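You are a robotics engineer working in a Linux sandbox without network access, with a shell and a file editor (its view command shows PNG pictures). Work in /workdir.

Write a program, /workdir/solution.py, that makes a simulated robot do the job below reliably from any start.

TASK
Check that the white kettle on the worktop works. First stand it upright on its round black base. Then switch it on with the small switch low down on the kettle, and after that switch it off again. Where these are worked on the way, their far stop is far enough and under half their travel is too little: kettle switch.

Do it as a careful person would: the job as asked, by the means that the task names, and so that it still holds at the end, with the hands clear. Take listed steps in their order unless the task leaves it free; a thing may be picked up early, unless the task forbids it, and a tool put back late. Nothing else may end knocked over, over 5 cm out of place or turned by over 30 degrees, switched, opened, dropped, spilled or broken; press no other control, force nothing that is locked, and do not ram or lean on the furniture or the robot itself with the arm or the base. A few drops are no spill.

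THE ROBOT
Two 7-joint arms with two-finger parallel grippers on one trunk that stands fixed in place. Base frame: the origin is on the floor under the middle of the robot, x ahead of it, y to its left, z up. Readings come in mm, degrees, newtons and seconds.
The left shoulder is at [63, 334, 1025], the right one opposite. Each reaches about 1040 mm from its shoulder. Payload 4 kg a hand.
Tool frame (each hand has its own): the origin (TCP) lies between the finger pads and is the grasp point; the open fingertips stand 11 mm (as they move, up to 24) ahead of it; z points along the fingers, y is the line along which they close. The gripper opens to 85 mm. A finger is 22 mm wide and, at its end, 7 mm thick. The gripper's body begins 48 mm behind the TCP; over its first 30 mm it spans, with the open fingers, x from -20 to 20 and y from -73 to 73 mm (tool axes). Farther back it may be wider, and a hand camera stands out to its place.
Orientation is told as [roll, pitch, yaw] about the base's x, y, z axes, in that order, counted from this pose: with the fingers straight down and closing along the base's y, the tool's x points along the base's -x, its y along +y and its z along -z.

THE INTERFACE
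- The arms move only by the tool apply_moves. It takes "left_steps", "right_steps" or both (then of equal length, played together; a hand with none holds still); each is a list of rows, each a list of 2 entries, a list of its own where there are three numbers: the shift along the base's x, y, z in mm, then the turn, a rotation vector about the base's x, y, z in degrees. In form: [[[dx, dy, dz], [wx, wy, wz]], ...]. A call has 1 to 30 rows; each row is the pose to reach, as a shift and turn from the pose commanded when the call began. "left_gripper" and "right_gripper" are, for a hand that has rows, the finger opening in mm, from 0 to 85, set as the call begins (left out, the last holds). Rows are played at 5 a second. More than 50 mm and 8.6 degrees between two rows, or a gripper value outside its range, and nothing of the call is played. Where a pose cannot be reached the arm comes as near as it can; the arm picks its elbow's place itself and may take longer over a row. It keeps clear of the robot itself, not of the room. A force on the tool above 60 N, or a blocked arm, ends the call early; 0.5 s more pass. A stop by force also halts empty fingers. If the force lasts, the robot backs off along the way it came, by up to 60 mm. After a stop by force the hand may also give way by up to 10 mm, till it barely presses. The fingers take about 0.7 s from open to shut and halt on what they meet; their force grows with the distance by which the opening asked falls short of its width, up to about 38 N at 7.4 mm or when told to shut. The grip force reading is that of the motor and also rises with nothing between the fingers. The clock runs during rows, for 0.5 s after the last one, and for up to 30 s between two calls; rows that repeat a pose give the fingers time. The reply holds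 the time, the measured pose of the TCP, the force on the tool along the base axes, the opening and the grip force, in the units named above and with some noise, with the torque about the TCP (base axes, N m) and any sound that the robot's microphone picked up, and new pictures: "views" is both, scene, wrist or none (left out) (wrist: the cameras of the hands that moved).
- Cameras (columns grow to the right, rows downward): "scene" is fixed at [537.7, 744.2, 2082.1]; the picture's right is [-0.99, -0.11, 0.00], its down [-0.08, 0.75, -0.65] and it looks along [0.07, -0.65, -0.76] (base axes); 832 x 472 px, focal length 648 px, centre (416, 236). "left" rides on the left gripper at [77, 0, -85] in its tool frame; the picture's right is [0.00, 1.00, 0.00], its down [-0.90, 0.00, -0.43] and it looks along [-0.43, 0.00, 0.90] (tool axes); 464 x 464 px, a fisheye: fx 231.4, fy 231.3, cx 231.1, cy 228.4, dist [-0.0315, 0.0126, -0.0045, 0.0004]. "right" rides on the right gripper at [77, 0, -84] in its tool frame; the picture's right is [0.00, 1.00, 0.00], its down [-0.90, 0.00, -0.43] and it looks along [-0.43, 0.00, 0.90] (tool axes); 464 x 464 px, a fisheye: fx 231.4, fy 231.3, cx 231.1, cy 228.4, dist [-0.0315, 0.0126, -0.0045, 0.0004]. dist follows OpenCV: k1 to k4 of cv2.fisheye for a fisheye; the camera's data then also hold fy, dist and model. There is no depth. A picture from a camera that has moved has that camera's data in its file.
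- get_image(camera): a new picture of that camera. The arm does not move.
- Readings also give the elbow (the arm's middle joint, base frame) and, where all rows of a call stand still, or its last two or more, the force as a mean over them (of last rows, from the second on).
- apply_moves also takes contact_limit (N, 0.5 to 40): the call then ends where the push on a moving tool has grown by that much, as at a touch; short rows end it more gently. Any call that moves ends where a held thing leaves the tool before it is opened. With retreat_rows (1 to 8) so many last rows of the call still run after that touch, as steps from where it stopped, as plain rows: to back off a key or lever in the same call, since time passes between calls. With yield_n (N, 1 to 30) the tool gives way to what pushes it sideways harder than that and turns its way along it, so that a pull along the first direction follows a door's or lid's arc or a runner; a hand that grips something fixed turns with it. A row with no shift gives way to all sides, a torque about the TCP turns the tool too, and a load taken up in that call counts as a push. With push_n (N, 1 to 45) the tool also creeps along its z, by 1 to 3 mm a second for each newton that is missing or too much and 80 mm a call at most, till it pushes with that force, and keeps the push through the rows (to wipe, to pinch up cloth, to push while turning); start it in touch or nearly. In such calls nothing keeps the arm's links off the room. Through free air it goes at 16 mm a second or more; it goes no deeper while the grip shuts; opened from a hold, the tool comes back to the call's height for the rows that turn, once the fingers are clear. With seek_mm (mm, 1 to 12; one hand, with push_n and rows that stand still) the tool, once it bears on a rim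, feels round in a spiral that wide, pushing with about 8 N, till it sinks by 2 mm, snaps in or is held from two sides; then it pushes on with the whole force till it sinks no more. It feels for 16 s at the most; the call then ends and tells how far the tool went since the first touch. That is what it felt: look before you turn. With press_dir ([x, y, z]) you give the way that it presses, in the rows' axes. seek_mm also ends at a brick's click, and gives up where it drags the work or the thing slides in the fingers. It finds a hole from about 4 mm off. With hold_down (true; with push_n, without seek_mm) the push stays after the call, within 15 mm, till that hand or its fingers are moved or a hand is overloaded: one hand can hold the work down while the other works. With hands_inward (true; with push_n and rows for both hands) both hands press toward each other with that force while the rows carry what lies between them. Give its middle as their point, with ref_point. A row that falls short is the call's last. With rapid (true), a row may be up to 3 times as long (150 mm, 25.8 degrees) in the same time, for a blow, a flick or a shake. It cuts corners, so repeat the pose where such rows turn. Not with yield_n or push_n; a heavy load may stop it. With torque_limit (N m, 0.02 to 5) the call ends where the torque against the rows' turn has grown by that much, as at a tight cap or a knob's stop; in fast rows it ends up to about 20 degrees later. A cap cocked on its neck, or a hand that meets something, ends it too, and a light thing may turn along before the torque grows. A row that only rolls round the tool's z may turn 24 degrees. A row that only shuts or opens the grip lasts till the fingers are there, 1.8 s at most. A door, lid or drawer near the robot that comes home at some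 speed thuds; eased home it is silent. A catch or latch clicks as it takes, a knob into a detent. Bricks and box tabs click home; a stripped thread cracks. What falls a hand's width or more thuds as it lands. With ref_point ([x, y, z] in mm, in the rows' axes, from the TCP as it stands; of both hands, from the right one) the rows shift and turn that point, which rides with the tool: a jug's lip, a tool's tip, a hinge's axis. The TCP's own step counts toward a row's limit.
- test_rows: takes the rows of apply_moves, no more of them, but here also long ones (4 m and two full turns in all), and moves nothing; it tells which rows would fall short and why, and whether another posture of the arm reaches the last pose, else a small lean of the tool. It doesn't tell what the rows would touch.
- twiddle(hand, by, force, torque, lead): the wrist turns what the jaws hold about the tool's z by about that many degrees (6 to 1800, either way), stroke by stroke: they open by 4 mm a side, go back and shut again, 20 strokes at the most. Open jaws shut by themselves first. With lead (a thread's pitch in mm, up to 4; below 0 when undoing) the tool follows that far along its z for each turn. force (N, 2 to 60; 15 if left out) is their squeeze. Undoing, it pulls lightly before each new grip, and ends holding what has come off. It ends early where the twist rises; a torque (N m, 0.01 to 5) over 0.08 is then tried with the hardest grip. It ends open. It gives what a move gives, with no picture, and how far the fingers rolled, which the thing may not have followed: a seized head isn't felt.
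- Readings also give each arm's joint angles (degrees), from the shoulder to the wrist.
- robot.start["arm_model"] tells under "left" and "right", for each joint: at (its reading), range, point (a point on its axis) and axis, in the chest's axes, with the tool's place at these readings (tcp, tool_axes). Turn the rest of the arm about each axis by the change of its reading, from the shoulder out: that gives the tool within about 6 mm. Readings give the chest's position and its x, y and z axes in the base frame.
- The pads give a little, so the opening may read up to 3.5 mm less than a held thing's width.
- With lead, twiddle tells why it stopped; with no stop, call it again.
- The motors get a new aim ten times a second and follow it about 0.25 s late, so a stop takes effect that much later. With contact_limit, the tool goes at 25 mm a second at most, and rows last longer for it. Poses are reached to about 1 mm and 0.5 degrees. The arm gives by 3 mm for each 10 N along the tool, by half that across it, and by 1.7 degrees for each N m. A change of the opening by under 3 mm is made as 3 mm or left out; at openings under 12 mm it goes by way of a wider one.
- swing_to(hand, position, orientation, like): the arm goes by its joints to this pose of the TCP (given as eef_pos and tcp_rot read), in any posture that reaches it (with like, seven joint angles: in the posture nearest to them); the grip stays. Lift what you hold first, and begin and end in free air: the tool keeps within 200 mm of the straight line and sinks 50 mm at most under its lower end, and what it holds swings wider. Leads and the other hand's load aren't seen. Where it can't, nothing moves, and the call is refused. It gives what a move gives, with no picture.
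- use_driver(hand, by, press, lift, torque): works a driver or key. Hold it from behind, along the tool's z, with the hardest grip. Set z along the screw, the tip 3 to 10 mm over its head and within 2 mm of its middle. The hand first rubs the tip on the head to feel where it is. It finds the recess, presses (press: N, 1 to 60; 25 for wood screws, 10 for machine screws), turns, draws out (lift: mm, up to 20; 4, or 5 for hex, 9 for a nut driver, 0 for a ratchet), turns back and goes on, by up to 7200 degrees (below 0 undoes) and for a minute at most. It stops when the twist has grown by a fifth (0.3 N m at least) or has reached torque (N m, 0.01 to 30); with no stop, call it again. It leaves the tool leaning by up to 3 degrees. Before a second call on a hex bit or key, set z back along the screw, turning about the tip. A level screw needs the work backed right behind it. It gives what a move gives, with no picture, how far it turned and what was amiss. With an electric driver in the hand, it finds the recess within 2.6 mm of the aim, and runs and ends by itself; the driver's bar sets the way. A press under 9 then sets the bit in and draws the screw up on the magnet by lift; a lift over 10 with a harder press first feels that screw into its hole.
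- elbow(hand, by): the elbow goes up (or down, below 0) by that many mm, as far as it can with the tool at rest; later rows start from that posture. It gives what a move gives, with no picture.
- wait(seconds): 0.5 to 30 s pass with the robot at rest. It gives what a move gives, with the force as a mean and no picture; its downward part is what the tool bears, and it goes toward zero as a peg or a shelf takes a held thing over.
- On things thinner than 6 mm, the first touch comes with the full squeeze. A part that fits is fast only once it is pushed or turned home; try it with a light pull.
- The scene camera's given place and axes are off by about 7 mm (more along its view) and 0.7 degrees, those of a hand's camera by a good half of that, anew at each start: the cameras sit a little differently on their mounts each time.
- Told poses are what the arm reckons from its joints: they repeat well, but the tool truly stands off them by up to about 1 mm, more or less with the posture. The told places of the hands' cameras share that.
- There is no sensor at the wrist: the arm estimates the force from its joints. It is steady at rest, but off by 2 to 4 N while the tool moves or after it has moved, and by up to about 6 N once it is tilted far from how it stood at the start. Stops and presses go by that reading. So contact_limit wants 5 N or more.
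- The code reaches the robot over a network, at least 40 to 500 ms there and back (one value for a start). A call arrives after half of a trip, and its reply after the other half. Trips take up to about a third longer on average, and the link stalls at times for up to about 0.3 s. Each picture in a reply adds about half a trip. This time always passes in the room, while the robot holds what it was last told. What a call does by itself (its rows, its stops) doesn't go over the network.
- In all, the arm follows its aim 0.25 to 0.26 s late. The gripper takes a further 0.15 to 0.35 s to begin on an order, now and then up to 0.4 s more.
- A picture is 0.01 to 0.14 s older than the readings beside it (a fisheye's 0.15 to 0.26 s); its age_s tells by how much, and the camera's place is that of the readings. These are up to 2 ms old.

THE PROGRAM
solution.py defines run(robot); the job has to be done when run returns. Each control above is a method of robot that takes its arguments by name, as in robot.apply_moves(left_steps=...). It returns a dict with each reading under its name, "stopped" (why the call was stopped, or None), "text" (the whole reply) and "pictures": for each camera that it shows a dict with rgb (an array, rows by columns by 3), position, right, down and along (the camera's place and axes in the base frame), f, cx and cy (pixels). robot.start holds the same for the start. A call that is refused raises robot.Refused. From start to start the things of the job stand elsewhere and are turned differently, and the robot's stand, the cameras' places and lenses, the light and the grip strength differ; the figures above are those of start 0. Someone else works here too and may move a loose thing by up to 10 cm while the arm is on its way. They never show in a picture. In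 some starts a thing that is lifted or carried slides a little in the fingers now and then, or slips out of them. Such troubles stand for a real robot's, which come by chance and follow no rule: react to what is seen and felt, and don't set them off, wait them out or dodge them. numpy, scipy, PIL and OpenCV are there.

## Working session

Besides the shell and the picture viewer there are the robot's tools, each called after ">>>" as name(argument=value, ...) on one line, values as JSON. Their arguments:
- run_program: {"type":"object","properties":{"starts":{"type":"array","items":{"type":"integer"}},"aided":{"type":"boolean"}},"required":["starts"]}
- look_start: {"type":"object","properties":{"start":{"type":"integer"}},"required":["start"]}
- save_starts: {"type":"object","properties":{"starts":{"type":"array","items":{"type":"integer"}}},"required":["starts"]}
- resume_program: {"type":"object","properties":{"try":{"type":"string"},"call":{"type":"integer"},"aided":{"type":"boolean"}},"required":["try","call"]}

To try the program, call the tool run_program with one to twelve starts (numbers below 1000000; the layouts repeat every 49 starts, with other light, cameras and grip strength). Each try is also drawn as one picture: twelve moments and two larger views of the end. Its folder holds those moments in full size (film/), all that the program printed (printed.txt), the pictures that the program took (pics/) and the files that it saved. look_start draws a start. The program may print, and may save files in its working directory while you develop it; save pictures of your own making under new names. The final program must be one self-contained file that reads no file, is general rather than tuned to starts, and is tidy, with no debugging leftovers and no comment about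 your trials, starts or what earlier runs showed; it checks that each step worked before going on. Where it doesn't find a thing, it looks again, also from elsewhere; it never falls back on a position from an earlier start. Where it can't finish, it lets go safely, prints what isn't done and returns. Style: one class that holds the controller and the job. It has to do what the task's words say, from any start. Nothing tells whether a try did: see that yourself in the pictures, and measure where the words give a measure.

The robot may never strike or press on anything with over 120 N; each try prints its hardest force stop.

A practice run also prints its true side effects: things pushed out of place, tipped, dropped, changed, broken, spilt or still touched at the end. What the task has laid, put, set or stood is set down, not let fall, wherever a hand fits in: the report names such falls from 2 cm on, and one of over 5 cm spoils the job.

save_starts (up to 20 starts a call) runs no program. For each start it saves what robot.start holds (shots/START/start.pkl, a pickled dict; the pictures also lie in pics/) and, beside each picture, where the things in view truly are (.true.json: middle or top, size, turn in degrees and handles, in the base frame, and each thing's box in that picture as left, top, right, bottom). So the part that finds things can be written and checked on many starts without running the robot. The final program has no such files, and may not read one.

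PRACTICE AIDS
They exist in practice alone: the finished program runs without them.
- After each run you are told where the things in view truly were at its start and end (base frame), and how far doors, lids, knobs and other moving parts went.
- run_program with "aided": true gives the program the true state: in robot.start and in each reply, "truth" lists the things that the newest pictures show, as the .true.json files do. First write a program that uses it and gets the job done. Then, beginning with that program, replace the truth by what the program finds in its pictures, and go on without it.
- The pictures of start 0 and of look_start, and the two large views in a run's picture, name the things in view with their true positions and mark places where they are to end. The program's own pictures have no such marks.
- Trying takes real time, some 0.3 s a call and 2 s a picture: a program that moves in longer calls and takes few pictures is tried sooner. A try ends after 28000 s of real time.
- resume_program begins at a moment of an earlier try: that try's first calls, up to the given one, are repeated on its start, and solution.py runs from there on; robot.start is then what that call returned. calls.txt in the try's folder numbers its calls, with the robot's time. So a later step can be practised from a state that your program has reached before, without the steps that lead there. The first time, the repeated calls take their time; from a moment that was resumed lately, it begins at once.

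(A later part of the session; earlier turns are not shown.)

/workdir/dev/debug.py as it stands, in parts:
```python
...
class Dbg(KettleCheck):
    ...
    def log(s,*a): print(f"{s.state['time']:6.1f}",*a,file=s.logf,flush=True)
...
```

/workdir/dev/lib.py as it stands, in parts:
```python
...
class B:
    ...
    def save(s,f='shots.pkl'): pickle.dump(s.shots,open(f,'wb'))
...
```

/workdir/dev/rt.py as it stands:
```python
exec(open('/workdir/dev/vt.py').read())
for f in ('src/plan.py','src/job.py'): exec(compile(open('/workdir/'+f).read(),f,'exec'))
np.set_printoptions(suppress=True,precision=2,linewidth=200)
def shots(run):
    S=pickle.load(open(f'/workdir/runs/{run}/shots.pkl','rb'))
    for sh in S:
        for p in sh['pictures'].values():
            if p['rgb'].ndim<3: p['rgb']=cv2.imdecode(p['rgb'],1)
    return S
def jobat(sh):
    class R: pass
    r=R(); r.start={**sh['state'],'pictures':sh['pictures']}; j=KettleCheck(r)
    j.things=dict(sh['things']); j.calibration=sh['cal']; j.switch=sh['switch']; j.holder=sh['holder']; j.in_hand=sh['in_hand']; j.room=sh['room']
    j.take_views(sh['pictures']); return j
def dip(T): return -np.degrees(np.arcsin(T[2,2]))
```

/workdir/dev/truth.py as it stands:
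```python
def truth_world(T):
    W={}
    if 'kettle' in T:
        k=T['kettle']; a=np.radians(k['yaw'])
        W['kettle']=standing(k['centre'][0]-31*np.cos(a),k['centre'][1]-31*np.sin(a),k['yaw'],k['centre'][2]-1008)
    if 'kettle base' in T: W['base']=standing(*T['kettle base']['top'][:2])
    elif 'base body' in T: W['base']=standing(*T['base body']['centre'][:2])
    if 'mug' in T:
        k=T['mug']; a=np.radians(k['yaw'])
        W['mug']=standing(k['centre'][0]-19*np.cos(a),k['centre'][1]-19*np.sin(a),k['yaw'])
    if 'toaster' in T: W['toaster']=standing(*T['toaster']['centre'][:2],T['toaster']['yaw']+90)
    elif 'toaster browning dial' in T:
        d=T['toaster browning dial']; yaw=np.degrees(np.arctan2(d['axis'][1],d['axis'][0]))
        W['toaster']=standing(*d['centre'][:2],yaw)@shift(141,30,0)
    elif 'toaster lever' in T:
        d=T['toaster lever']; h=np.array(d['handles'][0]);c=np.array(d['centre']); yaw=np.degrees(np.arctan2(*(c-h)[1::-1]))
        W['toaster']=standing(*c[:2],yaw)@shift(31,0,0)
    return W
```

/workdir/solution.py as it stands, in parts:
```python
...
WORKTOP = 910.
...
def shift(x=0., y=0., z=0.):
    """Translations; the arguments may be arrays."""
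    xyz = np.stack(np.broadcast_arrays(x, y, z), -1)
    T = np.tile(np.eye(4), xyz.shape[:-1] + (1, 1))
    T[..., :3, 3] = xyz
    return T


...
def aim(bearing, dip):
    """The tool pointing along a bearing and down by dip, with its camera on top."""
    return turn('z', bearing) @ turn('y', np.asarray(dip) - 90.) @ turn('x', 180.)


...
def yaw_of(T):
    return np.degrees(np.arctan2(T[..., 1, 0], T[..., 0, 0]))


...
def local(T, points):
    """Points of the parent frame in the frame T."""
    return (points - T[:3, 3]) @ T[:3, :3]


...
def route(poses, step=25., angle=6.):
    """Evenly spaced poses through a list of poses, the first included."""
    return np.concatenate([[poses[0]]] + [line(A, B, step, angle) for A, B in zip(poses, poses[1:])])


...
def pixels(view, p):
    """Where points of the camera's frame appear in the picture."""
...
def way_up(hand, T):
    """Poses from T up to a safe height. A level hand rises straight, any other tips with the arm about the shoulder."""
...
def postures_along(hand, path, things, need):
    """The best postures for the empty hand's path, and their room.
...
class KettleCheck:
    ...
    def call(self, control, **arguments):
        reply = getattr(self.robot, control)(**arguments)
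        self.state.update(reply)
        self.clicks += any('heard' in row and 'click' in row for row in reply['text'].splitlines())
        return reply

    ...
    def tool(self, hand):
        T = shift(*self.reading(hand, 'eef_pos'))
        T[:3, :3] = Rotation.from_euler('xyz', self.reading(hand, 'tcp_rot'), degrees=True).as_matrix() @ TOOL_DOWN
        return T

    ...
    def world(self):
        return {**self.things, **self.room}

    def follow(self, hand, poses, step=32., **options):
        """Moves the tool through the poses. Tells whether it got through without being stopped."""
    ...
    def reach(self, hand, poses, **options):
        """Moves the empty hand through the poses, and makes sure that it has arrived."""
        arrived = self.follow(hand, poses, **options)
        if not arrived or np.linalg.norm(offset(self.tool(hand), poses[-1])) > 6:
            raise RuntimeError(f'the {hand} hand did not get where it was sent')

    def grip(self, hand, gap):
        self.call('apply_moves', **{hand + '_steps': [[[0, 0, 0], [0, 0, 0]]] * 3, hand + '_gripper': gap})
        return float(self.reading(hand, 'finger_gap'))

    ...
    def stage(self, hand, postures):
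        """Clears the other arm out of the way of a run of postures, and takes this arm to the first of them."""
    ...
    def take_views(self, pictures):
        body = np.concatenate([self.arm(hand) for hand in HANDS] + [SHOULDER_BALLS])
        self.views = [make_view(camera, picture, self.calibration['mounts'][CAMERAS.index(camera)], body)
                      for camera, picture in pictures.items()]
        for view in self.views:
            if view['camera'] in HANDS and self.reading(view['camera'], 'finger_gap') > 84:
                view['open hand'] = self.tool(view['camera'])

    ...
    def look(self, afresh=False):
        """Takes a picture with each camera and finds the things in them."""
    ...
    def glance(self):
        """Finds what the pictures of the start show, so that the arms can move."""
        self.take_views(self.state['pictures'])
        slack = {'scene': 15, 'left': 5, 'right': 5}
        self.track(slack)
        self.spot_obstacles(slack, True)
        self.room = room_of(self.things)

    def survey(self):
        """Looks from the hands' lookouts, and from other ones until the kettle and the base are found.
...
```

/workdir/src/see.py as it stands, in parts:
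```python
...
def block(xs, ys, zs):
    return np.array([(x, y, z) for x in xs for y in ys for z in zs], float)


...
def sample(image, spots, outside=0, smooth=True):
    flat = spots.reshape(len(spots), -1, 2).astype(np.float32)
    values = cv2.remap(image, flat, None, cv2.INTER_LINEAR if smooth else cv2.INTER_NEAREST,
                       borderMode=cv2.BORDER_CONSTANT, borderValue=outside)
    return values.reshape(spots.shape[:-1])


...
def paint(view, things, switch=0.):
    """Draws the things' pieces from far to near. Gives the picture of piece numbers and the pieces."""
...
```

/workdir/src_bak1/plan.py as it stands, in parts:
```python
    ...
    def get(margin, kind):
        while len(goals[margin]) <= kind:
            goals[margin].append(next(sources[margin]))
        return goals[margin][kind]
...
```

```bash
cd /workdir && cat src/see.py
```

```text
# ---------------------------------------------------------------- what the things look like

DARK, LIGHT, PLAIN, UNKNOWN = range(4)
CAMERAS = ('scene', 'left', 'right')
MOUNT_SPREAD = np.array([[5, 5, 10, .45, .45, .45, .15]] + [[3, 3, 5, .3, .3, .3, .15]] * 2)
VIEW_SPREAD = np.array([.7, .7, .7, .08, .08, .08])
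GRID_STEP = 5.
WORK_AREA = ((50., 1300.), (-950., 1150.))
WEAK_FIT, FAIR_FIT, GOOD_FIT = 0.4, 0.5, 0.68
LOOSE = {'kettle': (6., 3.), 'base': (2., 0.7)}


def ring(radius, z, x=0., count=48):
    angle = np.radians(np.arange(count) * 360 / count)
    return np.stack([x + radius * np.cos(angle), radius * np.sin(angle), np.full(count, z)], -1)


def block(xs, ys, zs):
    return np.array([(x, y, z) for x in xs for y in ys for z in zs], float)


def kettle_pieces(switch):
    """Convex pieces (tone, corner points) of the kettle, with its switch at that angle."""
    lid = np.concatenate([ring(59, 195), ring(58, 200), ring(30, 205.6)])
    lid[:, 0] = np.maximum(lid[:, 0], -41.8)
    hinge = switch_frame(switch)
    gauge = np.concatenate([block([75], (-13, 13), [35]), block([65], (-13, 13), [150])])
    pieces = [(DARK, np.concatenate([ring(77.6, 1), ring(77.6, 16)])),
              (LIGHT, np.concatenate([ring(78.8, 16), ring(61, 195)])),
              (UNKNOWN, np.array([(-80, 0, 197), (-38, 48, 197), (-38, -48, 197), (-55, 0, 185)], float)),
              (DARK, lid),
              (DARK, np.concatenate([ring(11.5, z, -12.8, 16) for z in (218.4, 224.4)])),
              (UNKNOWN, block((55, 66), (-20, 20), (194, 201))),
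              (UNKNOWN, place(turn('z', -110), gauge)),
              (DARK, place(hinge, block((25, 54), (-12.6, 12.6), (-2.3, 1)))),
              (UNKNOWN, place(hinge, block((4, 20), (-5, 5), (-3, 3))))]
    sin, cos = np.sin(np.radians(np.linspace(0, 90, 5))), np.cos(np.radians(np.linspace(0, 90, 5)))
    spine_x = np.concatenate([[66], 96.2 + 25.7 * sin, 93.5 + 33 * cos, [78]])
    spine_z = np.concatenate([[178.7], 153 + 25.7 * cos, 73.4 - 33 * sin, [40.4]])
    heading = [90, 90, 112.5, 135, 157.5, 178, 180, 202.5, 225, 247.5, 270, 270]
    hoops = place(shift(spine_x, 0, spine_z) @ turn('y', heading), ring(1, 0, count=20) * [11, 11.4, 1])
    return pieces + [(DARK, np.concatenate(pair)) for pair in zip(hoops, hoops[1:])]


def pieces_of(name, switch):
    if name == 'kettle':
        return kettle_pieces(switch)
    if name == 'base':
        return [(DARK, np.concatenate([ring(90.1, 1), ring(90.1, 21.6)]))]
    if name == 'mug':
        return [(UNKNOWN, np.concatenate([ring(46, 0, count=12), ring(46, 98, count=12)]))]
    return [(PLAIN, block((-135, 135), (-85, 85), (0, 190)))]


def marks(points, weight, kind):
    """Marks (x, y, z, weight, kind). The kind is a tint, or the bearing from an edge's dark side to its light side."""
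    kinds = np.broadcast_to(kind, len(points))
    return [(*point, weight / len(points), kind) for point, kind in zip(points, kinds)]


def rim_marks(radius, z, weight):
    return marks(ring(radius, z, count=24), weight, np.arange(24) * 15.)


def bar_marks(xs, y, half_width, z, weight, bearing=0.):
    """Both long edges of a dark bar."""
    sides = [(side, block(np.linspace(*xs, 5), [y + side * half_width], [z])) for side in (1, -1)]
    return [mark for side, points in sides
            for mark in marks(place(turn('z', bearing), points), weight / 2, bearing + 90. * side)]


def template(name):
    """The yaws to try, the marks that do not turn with the thing and those that do."""
    if name == 'kettle':
        return (np.arange(0, 360, 7.5), rim_marks(59, 198, .5) + marks(ring(48, 198, count=8), .15, 'dark')
                + marks(ring(76, 198, count=8), -.15, 'dark'),
                bar_marks((76, 116), 0, 11, 178, .3) + bar_marks((102, 122), 0, 13, 22, .1, SWITCH_BEARING))
    if name == 'base':
        return [0], (rim_marks(92, 11, .5) + marks(ring(72, 16, count=16), .5, 'dark')
                     + marks(ring(112, 11, count=16), -.4, 'dark')), []
    if name == 'mug':
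        walls = [mark for z in (10, 35, 60) for mark in marks(ring(30, z, count=8), .33, 'green')]
        return [0], walls + marks(ring(58, 35, count=12), -.5, 'green'), []
    slots = [mark for y in (-28, 28) for mark in bar_marks((-65, 65), y, 16, 190, .3)]
    ends = [mark for side in (1, -1)
            for mark in marks(block([84 * side], (-35, -21, 21, 35), [190]), .1, 90. - 90 * side)]
    return np.arange(-90, 90, 5), [], (slots + ends + marks(block((-60, 0, 60), (-28, 28), [190]), .2, 'dark')
                                      + marks(block((-60, 0, 60), (-70, 70), [190]), -.2, 'dark'))


# ---------------------------------------------------------------- pictures

def pixels(view, p):
    """Where points of the camera's frame appear in the picture."""
    lens = view['lens']
    if lens.get('model') != 'fisheye':
        return p[..., :2] / np.maximum(p[..., 2:], 1) * lens['f'] + (lens['cx'], lens['cy'])
    off = np.linalg.norm(p[..., :2], axis=-1, keepdims=True) + 1e-9
    angle = np.minimum(np.arctan2(off, p[..., 2:]), 1.6)
    angle = angle * np.polyval(list(lens['dist'])[::-1] + [1], angle ** 2)
    return p[..., :2] / off * angle * (lens['f'], lens['fy']) + (lens['cx'], lens['cy'])


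def sample(image, spots, outside=0, smooth=True):
    flat = spots.reshape(len(spots), -1, 2).astype(np.float32)
    values = cv2.remap(image, flat, None, cv2.INTER_LINEAR if smooth else cv2.INTER_NEAREST,
                       borderMode=cv2.BORDER_CONSTANT, borderValue=outside)
    return values.reshape(spots.shape[:-1])


def nudged(T, change):
    return T @ shift(*change[:3]) @ spin(change[3:6])


def make_view(camera, picture, mount, robot_balls):
    """A picture with its camera's pose, its tints and a mask of where the robot hides nothing."""
    told = np.eye(4)
    told[:3] = np.array([picture[key] for key in ('right', 'down', 'along', 'position')]).T
    told[:3, :3] = Rotation.from_matrix(told[:3, :3]).as_matrix()
    rgb = picture['rgb'].astype(np.float32)
    view = {'camera': camera, 'lens': picture, 'told': told, 'pose': nudged(told, mount),
            'gray': cv2.GaussianBlur(rgb.mean(2), (0, 0), 0.6)}
    free = np.ones(rgb.shape[:2], np.uint8)
    if picture.get('model') == 'fisheye':
        free = cv2.circle(0 * free, (int(picture['cx']), int(picture['cy'])), int(1.04 * picture['f']), 1, -1)
        free[int(picture['cy'] + 0.54 * picture['fy']):] = 0
    for centre, radius in zip(local(view['pose'], robot_balls[:, :3]), robot_balls[:, 3] + 3):
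        away = np.linalg.norm(centre)
        if centre[2] > 0 and away > radius + 15:
            across = unit(np.cross(centre, (0.1, 1, 0)))
            rim = ring(radius * away / np.sqrt(away ** 2 - radius ** 2), 0, count=12)
            rim = centre + rim[:, :1] * across + rim[:, 1:2] * np.cross(unit(centre), across)
            cv2.fillPoly(free, [np.clip(pixels(view, rim), -3000, 3000).round().astype(np.int32)], 0)
    view['free'] = free = cv2.morphologyEx(free, cv2.MORPH_OPEN, np.ones((13, 13)))
    view['level'] = level = np.percentile(view['gray'][free > 0], 60) if free.any() else 255.
    soft = cv2.GaussianBlur(rgb, (0, 0), 1.)
    green = (soft[..., 1] - np.maximum(soft[..., 0], soft[..., 2])) / (soft[..., 1] + 20)
    view['green'] = np.clip((green - 0.08) / 0.1, 0, 1)
    view['dark'] = np.clip((0.7 - view['gray'] / level) / 0.3, 0, 1) * (1 - view['green'])
    return view


def outline(view, corners):
    """Points along the outline of a convex piece, in order, some pixels apart."""
    p = local(view['pose'], corners)
    axis = unit(p.mean(0))
    if axis[2] < 0.25 or (p @ axis).min() < 15:
        return None
    across = unit(np.cross((0, 1, 0), axis))
    flat = p @ np.stack([across, np.cross(axis, across)], -1) / (p @ axis)[:, None]
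    order = cv2.convexHull((flat * 1000).astype(np.float32), returnPoints=False).ravel()
    order = np.append(order, order[0])
    run = np.append(0, np.cumsum(np.linalg.norm(np.diff(pixels(view, p[order]), axis=0), axis=1)))
    spots = np.linspace(0, run[-1], int(np.clip(run[-1] / 1.5, 8, 400)), endpoint=False)
    return np.stack([np.interp(spots, run, corners[order, k]) for k in range(3)], -1)


def paint(view, things, switch=0.):
    """Draws the things' pieces from far to near. Gives the picture of piece numbers and the pieces."""
    pieces = [(name, tone, place(pose, corners)) for name, pose in things.items()
              for tone, corners in pieces_of(name, switch)]
    pieces.sort(key=lambda piece: -np.linalg.norm(piece[2].mean(0) - view['pose'][:3, 3]))
    numbers = np.zeros(view['gray'].shape, np.uint8)
    drawn = [(None, PLAIN, None)]
    for name, tone, corners in pieces:
        edge = outline(view, corners)
        if edge is not None:
            polygon = np.clip(pixels(view, local(view['pose'], edge)), -3000, 3000)
            cv2.fillPoly(numbers, [(polygon * 8).round().astype(np.int32)], len(drawn), shift=3)
            drawn.append((name, tone, edge))
    return numbers, drawn


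def model_edges(view, things, switch):
    """Where dark should meet light: the thing, the point and the way to the light side in the picture."""
    numbers, drawn = paint(view, things, switch)
    tones = np.where(view['free'], np.array([piece[1] for piece in drawn], np.uint8)[numbers], np.uint8(UNKNOWN))
    names, points, normals = [], [np.zeros((0, 3))], [np.zeros((0, 2))]
    for number, (name, tone, edge) in enumerate(drawn):
        if tone not in (DARK, LIGHT):
            continue
        spots = pixels(view, local(view['pose'], edge))
        along = unit(np.roll(spots, -1, 0) - np.roll(spots, 1, 0))
        outward = along[:, ::-1] * (1, -1)
        probes = spots[:, None] + np.array([-3.5, -1.5, 2, 4])[:, None] * outward[:, None]
        seen = sample(tones, probes, UNKNOWN, False)
        beyond = (seen[:, 2:] == DARK) if tone == LIGHT else (seen[:, 2:] == LIGHT) | (seen[:, 2:] == PLAIN)
        good = (sample(numbers, probes, 0, False)[:, 1] == number) & (seen[:, :2] == tone).all(1) & beyond.all(1)
        good &= (np.arange(len(good)) % 2 == 0) & ((along * np.roll(along, 1, 0)).sum(1) > 0.9)
        names += [name] * good.sum()
        points.append(edge[good])
        normals.append(outward[good] * (1 if tone == DARK else -1))
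    return np.array(names, str), np.concatenate(points), np.concatenate(normals)


def find_edges(view, spots, normals, reach):
    """How far along each normal a step from dark to light lies, and how clear it is."""
    steps = np.arange(-reach - 3, reach + 3.1, 0.5)
    sideways = normals[:, None, None, ::-1] * (1, -1) * np.array([-1., 0, 1])[:, None]
    probes = spots[:, None, None] + steps[:, None, None] * normals[:, None, None] + sideways
    profile = sample(view['gray'], probes).mean(2)
    slope = profile[:, 8:-4] - profile[:, 4:-8]
    inner, outer = profile[:, 1:-11], profile[:, 11:-1]
    clear = np.clip((outer - inner) / (outer + 0.1 * view['level']), 0, 1)
    steps = steps[6:-6]
    peak = np.zeros(slope.shape, bool)
    peak[:, 1:-1] = (slope[:, 1:-1] >= slope[:, :-2]) & (slope[:, 1:-1] > slope[:, 2:])
    peak &= slope > 0.04 * view['level']
    merit = peak * clear * np.sqrt(np.maximum(slope, 0)) * np.exp(-0.5 * (steps / reach) ** 2)
    best, rows = np.clip(merit.argmax(1), 1, len(steps) - 2), np.arange(len(spots))
    before, at, after = (slope[rows, best + k] for k in (-1, 0, 1))
    fine = np.clip(0.25 * (after - before) / np.maximum(2 * at - before - after, 1e-3), -0.25, 0.25)
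    return steps[best] + fine, np.clip((clear[rows, best] - 0.15) / 0.2, 0, 1) * peak[rows, best]


def plane_maps(view, free, xs, ys, z):
    """What a view shows on a level plane: its tints, its edges by bearing, and where it sees at all."""
    spots = pixels(view, local(view['pose'], np.stack(np.broadcast_arrays(xs[:, None], ys, WORKTOP + z), -1)))
    seen = sample(free, spots, 0, False).astype(np.float32)
    brightness = np.log(sample(view['gray'], spots) + 0.05 * view['level'])
    along_x, along_y = np.gradient(cv2.GaussianBlur(brightness, (0, 0), 0.7))
    steep = np.hypot(along_x, along_y) + 1e-6
    return {'seen': seen, 'dark': seen * sample(view['dark'], spots), 'green': seen * sample(view['green'], spots),
            'edge': seen * np.clip((steep - 0.03) / 0.1, 0, 1), 'x': along_x / steep, 'y': along_y / steep}


def search(views, name, known, slack, area=WORK_AREA, count=1):
    """The likeliest poses of a thing on the worktop, each with its score from 0 to 1."""
    yaws, fixed, turning = template(name)
    xs, ys = (np.arange(low, high, GRID_STEP) for low, high in area)
    border = 30

    def response(planes, chosen, yaw, seen=False):
        score = np.zeros((len(xs) - 2 * border, len(ys) - 2 * border), np.float32)
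        cos, sin = np.cos(np.radians(yaw)), np.sin(np.radians(yaw))
        for x, y, z, weight, kind in chosen:
            maps = planes[z]
            kind = 'seen' if seen else kind if isinstance(kind, str) else round((kind + yaw) / 15) % 24
            if kind not in maps:
                bearing = np.float32(np.radians(15 * kind))
                facing = maps['x'] * np.cos(bearing) + maps['y'] * np.sin(bearing)
                maps[kind] = maps['edge'] * np.clip(facing * 4 - 3, 0, 1)
            i, j = border + round((x * cos - y * sin) / GRID_STEP), border + round((x * sin + y * cos) / GRID_STEP)
            score += float(max(weight, 0) if seen else weight) * maps[kind][i:i + score.shape[0], j:j + score.shape[1]]
        return score

    total, coverage = 0., 0.
    for view in views:
        free = view['free'] * (paint(view, known)[0] == 0)
        planes = {z: plane_maps(view, free, xs, ys, z) for z in {mark[2] for mark in fixed + turning}}
        still = response(planes, fixed, 0)
        near = np.ones((2 * round(slack[view['camera']] / GRID_STEP) + 1,) * 2)
        scores = (still + response(planes, turning, yaw) for yaw in yaws)
        total = total + np.array([0.8 * cv2.dilate(score, near) + 0.2 * score for score in scores])
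        coverage = coverage + response(planes, fixed + turning, 0, seen=True)
    total = total / (coverage + 1.5)
    found = []
    for _ in range(count):
        k, i, j = np.unravel_index(total.argmax(), total.shape)
        found.append((standing(xs[i + border], ys[j + border], yaws[k]), float(total[k, i, j])))
        total[:, max(i - 10, 0):i + 11, max(j - 10, 0):j + 11] = -1
    return found


OWN_EDGES = np.array([[(-11, 42.5, -18), (-11, 42.6, 7)], [(-8, 42.5, 11), (8, 42.6, 11)],
                      [(19.5, 23.6, -55.4), (19.5, 32, -46)], [(14, 7.5, -50.5), (14, 11.5, -50.5)]], float)


def own_edges(view):
    """Points on the outline of the open hand in its own camera, and the way to the light side."""
    points, normals = [np.zeros((0, 3))], [np.zeros((0, 2))]
    for side in (1, -1) if 'open hand' in view else ():
        for ends in OWN_EDGES * (1, side, 1):
            points.append(place(view['open hand'], np.linspace(*ends, 6)))
            along = unit(np.gradient(pixels(view, local(view['pose'], points[-1])), axis=0))
            normals.append(along[:, ::-1] * (side, -side))
    return np.concatenate(points), np.concatenate(normals)


def edge_errors(view, things, switch, reach, bloom):
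    """How far the edges in a picture lie from the model's, and how that changes with the poses."""
    names, points, normals = model_edges(view, things, switch)
    own_points, own_normals = own_edges(view)
    names = np.append(names, ['hand'] * len(own_points))
    points, normals = np.concatenate([points, own_points]), np.concatenate([normals, own_normals])
    if not len(points):
        return None
    p = local(view['pose'], points)
    spots = pixels(view, p)
    error, clear = find_edges(view, spots, normals, reach)
    slope = np.stack([((pixels(view, p + 0.1 * step) - spots) * normals).sum(1) * 10 for step in np.eye(3)], -1)
    return {'names': names, 'error': error - bloom, 'clear': clear, 'points': points,
            'spread': np.hypot(0.6, 0.6 * np.linalg.norm(slope, axis=1)),
            'by camera': -np.column_stack([slope, np.radians(np.cross(p, slope))]),
            'by point': slope @ view['pose'][:3, :3].T}


def refine(views, things, calibration, freedom, switch=0., reaches=(12, 8, 5, 3)):
    """Fits the poses of the things named in freedom, and the cameras' mounts, to the edges in the views.

    freedom gives the spread of each thing's height and tilt. Returns the things, the calibration and,
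    for each thing, the share of its edges that were found.
    """
    things, first = dict(things), dict(things)
    mounts, trust = calibration['mounts'].copy(), calibration['trust']
    slips = np.zeros((len(views), 6))
    slot = {name: 21 + slips.size + 6 * i for i, name in enumerate(freedom)}
    size = 21 + slips.size + 6 * len(slot)
    prior = np.zeros((size, size))
    prior[:21, :21] = trust
    spreads = [VIEW_SPREAD] * len(views) + [(30, 30, rise, tilt, tilt, 0.1 if name == 'base' else 15)
                                            for name, (rise, tilt) in freedom.items()]
    prior[21:, 21:] = np.diag(np.concatenate(spreads) ** -2.)
    for reach in reaches:
        rows, found = [np.zeros((0, size))], []
        for i, view in enumerate(views):
            camera = CAMERAS.index(view['camera'])
            view['pose'] = nudged(view['told'], mounts[camera, :6] + slips[i])
            edges = edge_errors(view, things, switch, reach, mounts[camera, 6])
            if edges is None:
                continue
            J = np.zeros((len(edges['error']), size))
            J[:, 7 * camera:7 * camera + 6], J[:, 7 * camera + 6] = edges['by camera'], 1
            on_hand = edges['names'] == 'hand'
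            J[~on_hand, 21 + 6 * i:27 + 6 * i] = edges['by camera'][~on_hand]
            for name, at in slot.items():
                mine = edges['names'] == name
                lever, slope = edges['points'][mine] - things[name][:3, 3], edges['by point'][mine]
                J[mine, at:at + 6] = np.column_stack([slope, np.radians(np.cross(lever, slope))])
            rows.append(J)
            found.append(edges)
        if not found:
            return things, calibration, dict.fromkeys(slot, 0.)
        J = np.concatenate(rows)
        names, error, clear, spread = (np.concatenate([edges[key] for edges in found])
                                       for key in ('names', 'error', 'clear', 'spread'))
        drift = np.concatenate([(mounts - calibration['mounts']).ravel(), slips.ravel()] +
                               [np.concatenate(offset(first[name], things[name])) for name in slot])
        step = np.zeros(size)
        for scale in np.geomspace(reach / 2, max(reach / 6, 0.7), 8):
            weight = 0.5 * clear / spread ** 2 / (1 + ((error - J @ step) / (spread * scale * 1.5)) ** 2) ** 2
            information = prior + J.T @ (weight[:, None] * J)
            step = np.linalg.solve(information, J.T @ (weight * error) - prior @ drift)
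        mounts += step[:21].reshape(3, 7)
        slips += step[21:21 + slips.size].reshape(-1, 6)
        for name, at in slot.items():
            moved = spin(step[at + 3:at + 6]) @ things[name]
            moved[:3, 3] = things[name][:3, 3] + step[at:at + 3]
            things[name] = moved
    matched = clear * (abs(error - J @ step) < 1.5 * spread)
    quality = {name: matched[names == name].sum() / ((names == name).sum() + 10) for name in slot}
    learnt = np.linalg.inv(np.linalg.inv(information)[:21, :21])
    trust = 0.85 * learnt + 0.15 * np.diag(MOUNT_SPREAD.ravel() ** -2.)
    return things, {'mounts': mounts, 'trust': trust}, quality


def fresh_calibration():
    return {'mounts': np.zeros((3, 7)), 'trust': np.diag(MOUNT_SPREAD.ravel() ** -2.)}


def fit(views, things, calibration, freedom, switch):
    """Refines until the poses have come to rest."""
    for _ in range(3):
        before = things
        things, learnt, quality = refine(views, before, calibration, freedom, switch)
        if all(np.linalg.norm(offset(before[name], things[name])) < 4 for name in freedom):
            break
    return things, learnt, quality


def best_fit(views, name, poses, things, calibration):
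    """Fits a thing from one pose after the other. Gives the pose that fits best and the quality of that fit."""
    best = (None, 0.)
    for pose in poses:
        fitted, _, quality = fit(views, {**things, name: pose}, calibration, {name: LOOSE[name]}, 0.)
        best = max(best, (fitted[name], quality[name]), key=lambda item: item[1])
        if best[1] > GOOD_FIT:
            break
    return best


def find(views, name, things, calibration, slack):
    """Looks all over the worktop for the kettle or the base. Gives its pose and the quality of the fit."""
    poses = [pose for pose, _ in search(views, name, without(things, name, 'base'), slack, count=5)]
    pose, quality = best_fit(views, name, poses, things, calibration)
    if name == 'kettle' and 0.2 < quality < GOOD_FIT:
        poses = standing(*pose[:2, 3], yaw_of(pose) + np.arange(0, 360, 20), pose[2, 3] - WORKTOP)
        return best_fit(views, name, poses, things, calibration)
    return pose, quality


MUG_WALL = np.array([(np.sqrt(39 ** 2 - y ** 2), y, z) for y in range(-35, 36, 10) for z in np.linspace(8, 88, 7)])
MUG_HANDLE = np.array([(52, 0, 80), (62, 0, 78), (70, 0, 70), (73, 0, 58), (70, 0, 44), (63, 0, 32), (53, 0, 22)])


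def fit_mug(views, mug, known):
    """Shifts the mug to where its near wall shows green and turns it to where its handle does, unless it is hidden."""
    def match(view, hiding, points, par):
        verdict = (view['green'] - par) * view['free'] * (paint(view, hiding)[0] == 0)
        return sample(verdict, pixels(view, local(view['pose'], points))).mean(1)

    moves, score = block(*2 * [np.arange(-120, 121, GRID_STEP)], [0]), 0.
    for view in views:
        x, y = (view['pose'] - mug)[:2, 3]
        facing = standing(*mug[:2, 3], np.degrees(np.arctan2(y, x)))
        score += match(view, known, moves[:, None] + place(facing, MUG_WALL), 0.5)
    score = np.maximum(score, 0) - np.minimum(np.linalg.norm(moves, axis=1), 30) / 200
    poses = shift(*moves[score.argmax()]) @ mug @ turn('z', np.arange(0, 360, 10))
    score = sum(match(view, {**known, 'mug': poses[0]}, place(poses, MUG_HANDLE), 0.) for view in views)
    return poses[score.argmax() if score.max() > score[0] + 0.1 else 0]


def fit_toaster(views, toaster, known):
    """Moves the toaster to a place near by at which it shows clearly better."""
    areas = [toaster[:2, 3:] + (-reach, reach + 1) for reach in (290, 160)]
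    (pose, score), (_, here) = (search(views, 'toaster', known, dict.fromkeys(CAMERAS, 5), area)[0] for area in areas)
    return pose if score > max(here + 0.08, 0.24) else toaster


def switch_match(views, things, angle):
    """The share of the paddle's edges that show where they would with the switch at that angle."""
    found, sought = 0., 5.
    for view in views:
        edges = edge_errors(view, things, angle, 3, 0.)
        if edges:
            points = local(things['kettle'] @ switch_frame(angle), edges['points'])
            on_paddle = box_distance(points, (40, 0, 0), (15, 13, 3)) < 0.5
            found += (edges['clear'] * np.exp(-0.5 * (edges['error'] / edges['spread']) ** 2))[on_paddle].sum()
            sought += on_paddle.sum()
    return found / sought


def lamp_glow(view, kettle):
    """How much the brightest spot on the paddle outshines all that lies round it."""
    pattern = np.concatenate([[(0, 0, 0)], ring(7, 0, count=8)])
    spots = block(np.arange(30, 48), np.arange(-6, 7), [2])[:, None] + pattern
    gray = sample(view['gray'], pixels(view, local(view['pose'], place(kettle @ switch_frame(SWITCH_TRAVEL), spots))))
    return (gray[:, 0] - gray[:, 1:].max(1)).max() / view['level']
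```

```bash
cd /workdir && cat mk.sh dev/debug.py dev/rp.py; ls runs | awk -F'start' '{ if ($2 % 49 == 7) print }'; ls shots | awk '{ if ($1 % 49 == 7) print }'; ls shots | wc -l
```

```text
#!/bin/sh
cd /workdir
if [ "$1" = final ]; then cat src/geo.py src/see.py src/plan.py src/job.py > solution.py
else cat src/geo.py src/see.py src/plan.py src/job.py dev/truth.py dev/debug.py > solution.py; fi
python3 -m py_compile solution.py


import pickle,time,traceback
np.set_printoptions(suppress=True,linewidth=200)
class Dbg(KettleCheck):
    def __init__(s,robot):
        s.T={}; s.shots=[]; s.logf=open('log.txt','w'); super().__init__(robot); s.note(robot.start)
    def log(s,*a): print(f"{s.state['time']:6.1f}",*a,file=s.logf,flush=True)
    def note(s,o):
        for x in o.get('truth') or []:
            n=x['name']
            if n=='kettle base' and 'top' not in x: n='base body'
            s.T[n]=x
    def call(s,control,**a):
        try: o=super().call(control,**a)
        except s.robot.Refused as e: s.log('REFUSED',control,str(e)[:200],a.get('hand'),np.round(a.get('like',[])),'from',[np.round(s.state[h+'_joint angles']) for h in HANDS]); raise
        s.note(o)
        if control!='get_image':
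            h=a.get('hand') or ('left' if 'left_steps' in a else 'right')
            ex=[l for l in o['text'].split('\n') if not l.startswith(('left_','right_','time','chest','taken','hardest','stops so')) and 'joints allow a turn' not in l]
            s.log(' ',control[:5],h[0],len(a.get(h+'_steps',[])),np.round(o[h+'_eef_pos']).astype(int),'F',o[h+'_wrist_force'],'g',o[h+'_finger_gap'],'q',np.round(o[h+'_joint angles']).astype(int),'s%.0f'%swivel_of(h,np.array(o[h+'_joint angles'])),'t%.0f'%load_room(h,np.array(o[h+'_joint angles'])) if s.holder else '',('like',np.round(a['like']).astype(int)) if 'like' in a and abs(np.array(a['like'])-o[h+'_joint angles']).max()>6 else '',' | '.join(e[:100].replace('the force on the tool changed by as much as was asked; the commanded pose now lies','touch') for e in ex))
        return o
    def take_views(s,pictures):
        super().take_views(pictures)
        s.shots.append(dict(pictures=pictures,state={k:v for k,v in s.state.items() if k not in('pictures','truth')},things=dict(s.things),cal=s.calibration,truth=dict(s.T),switch=s.switch,holder=s.holder,in_hand=s.in_hand,room=s.room))
    def track(s,slack):
        t=time.process_time(); q=super().track(slack); W=truth_world(s.T)
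        out=[]
        for n in ('kettle','base'):
            if n in s.things:
                P=s.things[n]; e=''
                if n in W: e=' err'+str(np.r_[(P-W[n])[:3,3],wrap(yaw_of(P)-yaw_of(W[n])) if n=='kettle' else 0].round(1))
                out.append(f"{n[0]} q{q.get(n,0):.2f} {P[:3,3].round(1)} y{yaw_of(P):.0f} t{tilt_of(P):.1f}{e}")
        s.log(f'LOOK{len(s.shots)-1}',' ; '.join(out),f"tt{s.T.get('kettle',{}).get('tilt')} {time.process_time()-t:.1f}s"); return q
    def spot_obstacles(s,slack,afresh):
        old=dict(s.things); super().spot_obstacles(slack,afresh); W=truth_world(s.T)
        for n in ('toaster','mug'):
            if n in s.things and (n not in old or not np.allclose(s.things[n],old[n])): s.log('   spot',n,s.things[n][:2,3],yaw_of(s.things[n]).round(),'true',(W[n][:2,3].round(),yaw_of(W[n]).round()) if n in W else '')
    def approach(s,plan):
        s.log('PLAN',plan['hand'],'turn %.0f lean %.0f'%(plan['angle'],np.degrees(np.arcsin(abs(plan['grasp'][2,1])))) if plan['do']=='turn' else 'carry to %.0f n%d %s'%(yaw_of(plan['route'][-1]),len(plan['route']),plan['onto base']) if plan['do']=='carry' else 'switch dip %d'%plan['dip'],np.round(plan['postures'][0]),plan.get('swivels',np.array([])).round().astype(int).tolist())
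        r=super().approach(plan)
        if not r: s.log('MOVED')
        return r
    def read_switch(s,hand):
        super().read_switch(hand); s.log('SWITCH glow %.2f'%lamp_glow(s.views[CAMERAS.index(hand)],s.things['kettle']),[round(float(switch_match(s.views,s.things,a)),2) for a in (0,7,14)],'true',s.T.get('kettle switch',{}).get('now'))
    def let_go(s):
        e=traceback.format_exc().strip().split('\n')[-1]
        if e!='NoneType: None': s.log('SETBACK',e)
        super().let_go()
def run(robot):
    d=Dbg(robot)
    try: d.run()
    finally:
        for sh in d.shots:
            sh['pictures']={c:{**p,'rgb':cv2.imencode('.jpg',np.ascontiguousarray(p['rgb']),[cv2.IMWRITE_JPEG_QUALITY,97])[1]} for c,p in sh['pictures'].items()}
        pickle.dump(d.shots,open('shots.pkl','wb'))
exec(open('/workdir/dev/rt.py').read())
import glob,json,os
from PIL import Image
def looks(run,ref):
    S=shots(ref); j=jobat(S[0]); eye={}
    def told(p):
        T=np.eye(4); T[:3]=np.array([p[k] for k in('right','down','along','position')]).T; T[:3,:3]=Rotation.from_matrix(T[:3,:3]).as_matrix(); return T
    for h in HANDS: eye[h]=np.linalg.inv(j.tool(h))@told(S[0]['pictures'][h])
    fs=sorted(glob.glob(f'/workdir/runs/{run}/pics/*.png')); out=[]
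    for i in range(0,len(fs),3):
        pics={}
        for f in fs[i:i+3]:
            c=f.split('_')[-1][:-4]; pics[c]={**json.load(open(f[:-4]+'.json')),'rgb':np.array(Image.open(f).convert('RGB'))}
        out.append((os.path.basename(fs[i])[:3],pics,{h:told(pics[h])@np.linalg.inv(eye[h]) for h in HANDS}))
    return S,out
class Stub:
    class Refused(Exception): pass
    def __init__(s,start): s.start=start; s.pics=None
    def get_image(s,camera): return {'text':'','pictures':{camera:s.pics[camera]}}
def setstate(j,look,sw=(0,0),gaps=(85,85)):
    n,p,T=look; j.robot.pics=p; j.state['pictures']=p
    for h,s_,g in zip(HANDS,sw,gaps):
        q,e,_=solve_arm(h,T[h],s_,1)
        j.state.update({h+'_eef_pos':T[h][:3,3],h+'_tcp_rot':told_angles(T[h]),h+'_elbow':e,h+'_joint angles':q,h+'_finger_gap':g})
def desc(j): return ' '.join(f"{n} {T[:3,3].round()} y{yaw_of(T):.0f} t{tilt_of(T):.1f};" for n,T in j.things.items())
010_start7
020_start7
034_start154
046_start192920
046_start962857
047_start7
56
7
60
```

```bash
cd /workdir && cp solution.py out/final_046.py && cat dev/rt.py && cat dev/truth.py | head -30 && cat > dev/t50.py <<'E'
exec(open('/workdir/dev/rt.py').read())
from PIL import Image
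S=shots('034_start154'); print(len(S))
tiles=[]
for k in (1,):
    j=jobat(S[k+1]); j.state.update(S[k]['state']); j.take_views(S[k]['pictures'])
    print({n:(T[:3,3].round(),yaw_of(T).round()) for n,T in j.world().items()})
    print(S[k]['truth'].get('kettle base'),S[k]['truth'].get('kettle base cord'),S[k]['truth'].get('kettle base plug'))
    b=j.things['base'][:2,3]
    for v in j.views:
        xs=b[0]+np.arange(230,-230,-1.); ys=b[1]+np.arange(200,-260,-1.)
        sp=pixels(v,local(v['pose'],np.stack(np.broadcast_arrays(xs[:,None],ys,WORKTOP+8),-1))).astype(np.float32)
        im=cv2.remap(np.ascontiguousarray(v['lens']['rgb']),sp,None,cv2.INTER_CUBIC)
        im=(255*(im/255.)**0.6).astype(np.uint8)
        for i in range(30,460,50): im[i,::4]=(255,0,0)
        for i in range(0,460,50): im[::4,i]=(255,0,0)
        tiles.append(im)
Image.fromarray(np.hstack(tiles)).save('out/top7.png')
E
python3 dev/t50.py
```

```text
exec(open('/workdir/dev/vt.py').read())
for f in ('src/plan.py','src/job.py'): exec(compile(open('/workdir/'+f).read(),f,'exec'))
np.set_printoptions(suppress=True,precision=2,linewidth=200)
def shots(run):
    S=pickle.load(open(f'/workdir/runs/{run}/shots.pkl','rb'))
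    for sh in S:
        for p in sh['pictures'].values():
            if p['rgb'].ndim<3: p['rgb']=cv2.imdecode(p['rgb'],1)
    return S
def jobat(sh):
    class R: pass
    r=R(); r.start={**sh['state'],'pictures':sh['pictures']}; j=KettleCheck(r)
    j.things=dict(sh['things']); j.calibration=sh['cal']; j.switch=sh['switch']; j.holder=sh['holder']; j.in_hand=sh['in_hand']; j.room=sh['room']
    j.take_views(sh['pictures']); return j
def dip(T): return -np.degrees(np.arcsin(T[2,2]))
def truth_world(T):
    W={}
    if 'kettle' in T:
        k=T['kettle']; a=np.radians(k['yaw'])
        W['kettle']=standing(k['centre'][0]-31*np.cos(a),k['centre'][1]-31*np.sin(a),k['yaw'],k['centre'][2]-1008)
    if 'kettle base' in T: W['base']=standing(*T['kettle base']['top'][:2])
    elif 'base body' in T: W['base']=standing(*T['base body']['centre'][:2])
    if 'mug' in T:
        k=T['mug']; a=np.radians(k['yaw'])
        W['mug']=standing(k['centre'][0]-19*np.cos(a),k['centre'][1]-19*np.sin(a),k['yaw'])
    if 'toaster' in T: W['toaster']=standing(*T['toaster']['centre'][:2],T['toaster']['yaw']+90)
    elif 'toaster browning dial' in T:
        d=T['toaster browning dial']; yaw=np.degrees(np.arctan2(d['axis'][1],d['axis'][0]))
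        W['toaster']=standing(*d['centre'][:2],yaw)@shift(141,30,0)
    elif 'toaster lever' in T:
        d=T['toaster lever']; h=np.array(d['handles'][0]);c=np.array(d['centre']); yaw=np.degrees(np.arctan2(*(c-h)[1::-1]))
        W['toaster']=standing(*c[:2],yaw)@shift(31,0,0)
    return W
42
{'kettle': (array([ 531., -244.,  910.]), np.float64(-75.0)), 'base': (array([906.,  51., 909.]), np.float64(-0.0)), 'toaster': (array([ 810., -355.,  910.]), np.float64(0.0)), 'mug': (array([610., 135., 910.]), np.float64(135.0)), 'wall': (array([1025.,    0.,    0.]), np.float64(0.0)), 'worktop': (array([  0.,   0., 910.]), np.float64(0.0)), 'mast': (array([20.,  0.,  0.]), np.float64(0.0))}
{'name': 'kettle base', 'top': [904.0, 51.0, 916.0], 'size': [20.0, 20.0], 'yaw': 80.0} None None
```

View /workdir/out/top7.png

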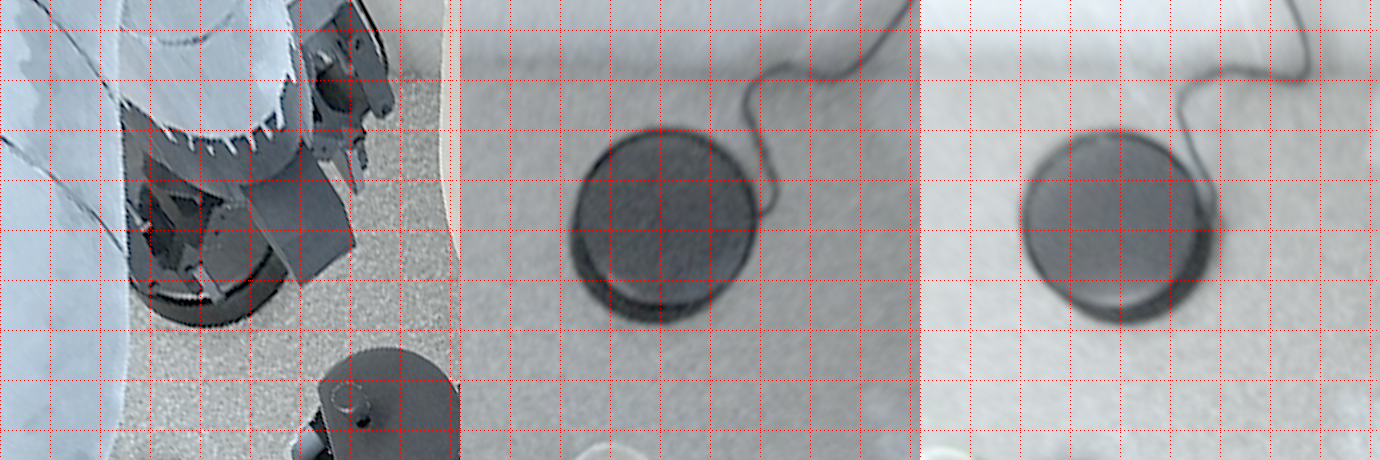

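```bash
cd /workdir && cat > dev/t51.py <<'E'
exec(open('/workdir/dev/rt.py').read())
from PIL import Image
for run in ('034_start154','020_start7'):
  S=shots(run); print(run,len(S))
  for n in ('kettle base cord','kettle base plug'): print([s['truth'].get(n) for s in S][-1])
  views=[]
  for k in range(0,9):
    try:
        j=jobat(S[min(k+1,len(S)-1)]); j.calibration=S[9]['cal']; j.state.update(S[k]['state']); j.take_views(S[k]['pictures'])
    except Exception as e: print(e); break
    for v in j.views:
        g=v['gray']; v['thin']=np.clip((cv2.morphologyEx(g,cv2.MORPH_CLOSE,np.ones((9,9)))-g)/v['level'],0,.35)*v['free']*(paint(v,j.things)[0]==0)
        views.append(v)
  b=j.things['base'][:2,3]; print(b)
  for x in range(10,161,10):
    P=block([b[0]+x],b[1]+np.arange(-130,-60,1.),WORKTOP+np.arange(0,60,1.))
    sc=sum(sample(v['thin'],pixels(v,local(v['pose'],P))) for v in views)
    print(x,(P[sc.argmax()]-[*b,WORKTOP]).round(),sc.max().round(2))
E
python3 dev/t51.py
```

```text
034_start154 42
{'name': 'kettle base cord', 'centre': [1013.0, -80.0, 950.0], 'corners': [[1057.0, -144.0, 946.0], [1055.0, -71.0, 928.0], [891.0, -23.0, 923.0], [891.0, -23.0, 923.0]], 'top_z': 1050.0}
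{'name': 'kettle base plug', 'centre': [1061.0, -127.0, 1080.0], 'size': [36.0, 40.0, 43.0], 'yaw': -92.0, 'tilt': 90, 'foot_top_z': [1060.0, 1100.0]}
[905.89  51.42]
10 [  10. -102.   21.] 2.66
20 [  20. -102.   23.] 2.98
30 [  30. -100.   27.] 3.37
40 [ 40. -94.  27.] 3.67
50 [ 50. -87.  31.] 3.82
60 [ 60. -84.  25.] 3.38
70 [ 70. -79.  30.] 3.58
80 [ 80. -76.  29.] 3.99
90 [ 90. -74.  27.] 3.83
100 [ 100. -128.   51.] 3.94
110 [ 110. -123.   44.] 4.15
120 [ 120. -121.   38.] 4.25
130 [ 130. -113.   30.] 4.56
140 [ 140. -108.   23.] 5.0
150 [ 150. -130.   16.] 4.83
160 [ 160. -124.    9.] 4.84Traceback (most recent call last):
  File "/workdir/dev/t51.py", line 4, in <module>
    S=shots(run); print(run,len(S))
  File "<string>", line 5, in shots
FileNotFoundError: [Errno 2] No such file or directory: '/workdir/runs/020_start7/shots.pkl'
```

```bash
cd /workdir && cat > dev/flip1.py <<'E'

class Flip(Dbg):
    def snap(s):
        s.call('get_image',camera='scene'); s.call('get_image',camera='left')
        s.log('   base',s.T.get('kettle base'),s.T.get('base body'))
    def run(s):
        s.glance(); s.survey()
        b=shift(*s.things['base'][:2,3],WORKTOP); hand='right'
        at=lambda x,y,z,dip=33: b@shift(x,y,z)@aim(20,dip)
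        g=at(48,-90,28); way=way_up(hand,g)[::-1]
        pts=[(30,-85,60),(0,-75,90),(-12,-75,130),(-12,-75,170),(-12,-80,200),(-12,-85,222),(-12,-50,222),(-8,-15,215),(-4,20,195),(0,45,165),(4,62,130),(8,66,95),(8,60,70),(20,20,40)]
        path=route([*way,*[at(*p) for p in pts]])
        postures,room=postures_along(hand,path,s.world(),3); s.log('room',room)
        s.stage(hand,postures); s.look()
        s.low.add(hand); s.reach(hand,way[:-2],contact_limit=10,right_gripper=40); s.look()
        s.reach(hand,way[-2:],contact_limit=10); s.call('get_image',camera=hand)
        s.log('gap',s.grip(hand,0)); s.snap()
        for p in pts:
            ok=s.follow(hand,[at(*p)],8.,contact_limit=8); s.snap()
            if not ok: break
        s.grip(hand,40); s.follow(hand,way_up(hand,s.tool(hand))[1:],contact_limit=10); s.snap()
Dbg=Flip
E
./mk.sh && cat dev/flip1.py >> solution.py && python3 -m py_compile solution.py
```

```text
(no output)
```

>>> run_program(starts=[7], aided=true)

```text
start 7: the program crashed; ended at 48 s after 14 calls; force stops 0; side effects: kettle base is still touched; picture: runs/048_start7/film.png
truly, at the start (base frame, mm): kettle middle [538.0, -276.0, 1008.0], turned -75.0 degrees; kettle base top [904.0, 51.0, 916.0], turned 80.0 degrees; kettle switch middle [451.0, -324.0, 932.0], turned to -0.0 degrees (shut 0.0, open 14.0); kettle lid middle [532.0, -248.0, 1109.0], turned to -0.0 degrees (shut 0.0, open 82.0); toaster browning dial middle [665.0, -381.0, 948.0], turned to 100.0 degrees (shut 0.0, open 250.0); mug middle [595.0, 142.0, 957.0], turned 158.0 degrees
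truly, at the end (base frame, mm): 
truly, parts that move: kettle switch turns from 0 (shut) to 14 (open) degrees: -0 at the start, -0 to -0 on the way, -0 at the end; kettle lid turns from 0 (shut) to 82 (open) degrees: -0 at the start, -0 to -0 on the way, -0 at the end; toaster browning dial turns from 0 (shut) to 250 (open) degrees: 100 at the start, 100 to 100 on the way, 100 at the end; toaster lever slides from 0 (shut) to 76 (open) mm: -0 at the start, -0 to -0 on the way, -0 at the end; top pantry unit drawer slides from 0 (shut) to 475 (open) mm: 0 at the start, 0 to 0 on the way, 0 at the end
Traceback (most recent call last):
  File "solution.py", line 1639, in run
    try: d.run()
         ~~~~~^^
  File "solution.py", line 1659, in run
    s.reach(hand,way[-2:],contact_limit=10); s.call('get_image',camera=hand)
    ~~~~~~~^^^^^^^^^^^^^^^^^^^^^^^^^^^^^^^^
  File "solution.py", line 1173, in reach
    raise RuntimeError(f'the {hand} hand did not get where it was sent')
RuntimeError: the right hand did not get where it was sent
```

```bash
cd /workdir && cut -c1-230 runs/048_start7/log.txt | tail -12; ls runs/048_start7/pics/*.png | tail -4; python3 - <<'E'
from PIL import Image
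import glob
f=sorted(glob.glob('runs/048_start7/pics/*.png'))
im=Image.new('RGB',(1530,700))
im.paste(Image.open(f[-3]),(0,0)); im.paste(Image.open(f[-1]).resize((700,700)),(832,0)); im.save('out/a.png')
E
```

```text
   0.0    spot mug [610. 135.] 150.0 true (array([613., 135.]), np.float64(158.0))
   5.4   swing l 0 [ 470  290 1290] F [1.7, -0.3, -0.4] g 85.2 q [-23   2   7  80 -50  93  82] s0  ('like', array([-30,   2,   0,  80, -50,  93,  82])) 
  16.2   swing r 0 [ 470 -290 1290] F [0.0, -1.1, 1.9] g 85.2 q [-17  -3  -3  74 -27  85  48] s-0   
  16.2 LOOK1 k q0.76 [ 531.3 -245.2  911.8] y-75 t0.4 err[ 1.3  0.9  1.8 -0.3] ; b q0.87 [905.8  49.5 908.9] y0 t0.0 err[ 1.8 -1.5 -1.1  0. ] tt0 0.2s
  16.2    spot toaster [ 805. -360.] 0.0 true (array([ 807., -357.]), np.float64(-2.0))
  16.2    spot mug [610. 135.] 160.0 true (array([613., 135.]), np.float64(158.0))
  16.2 room -7.828545113479478
  23.4   swing r 0 [ 922  -50 1289] F [-1.4, -3.2, 3.1] g 85.2 q [ 20  43  10  43 -29  17  23] s-8   
  23.4 LOOK2 k q0.65 [ 530.8 -245.5  910.1] y-75 t0.3 err[ 0.8  0.5  0.1 -0.2] ; b q0.85 [905.8  49.2 908.5] y0 t0.0 err[ 1.8 -1.8 -1.5  0. ] tt0 3.2s
  41.8   apply r 11 [958 -40 998] F [-0.9, -1.8, 1.1] g 40.0 q [ 21  61  11  44 -30  16  24] s-9   
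  41.8 LOOK3 k q0.73 [ 531.1 -244.8  910.2] y-75 t0.4 err[ 1.2  1.3  0.2 -0.2] ; b q0.94 [905.6  50.4 909. ] y0 t0.2 err[ 1.6 -0.6 -1.   0. ] tt0 0.1s
  47.6   apply r 2 [955 -40 953] F [-1.6, -1.7, 2.7] g 40.5 q [ 20  64   8  44 -30  16  24] s-8   stopped in row 2 (right hand): the force on the tool changed by as much as was asked; the commanded 
runs/048_start7/pics/012_right.png
runs/048_start7/pics/015_scene.png
runs/048_start7/pics/016_left.png
runs/048_start7/pics/017_right.png
```

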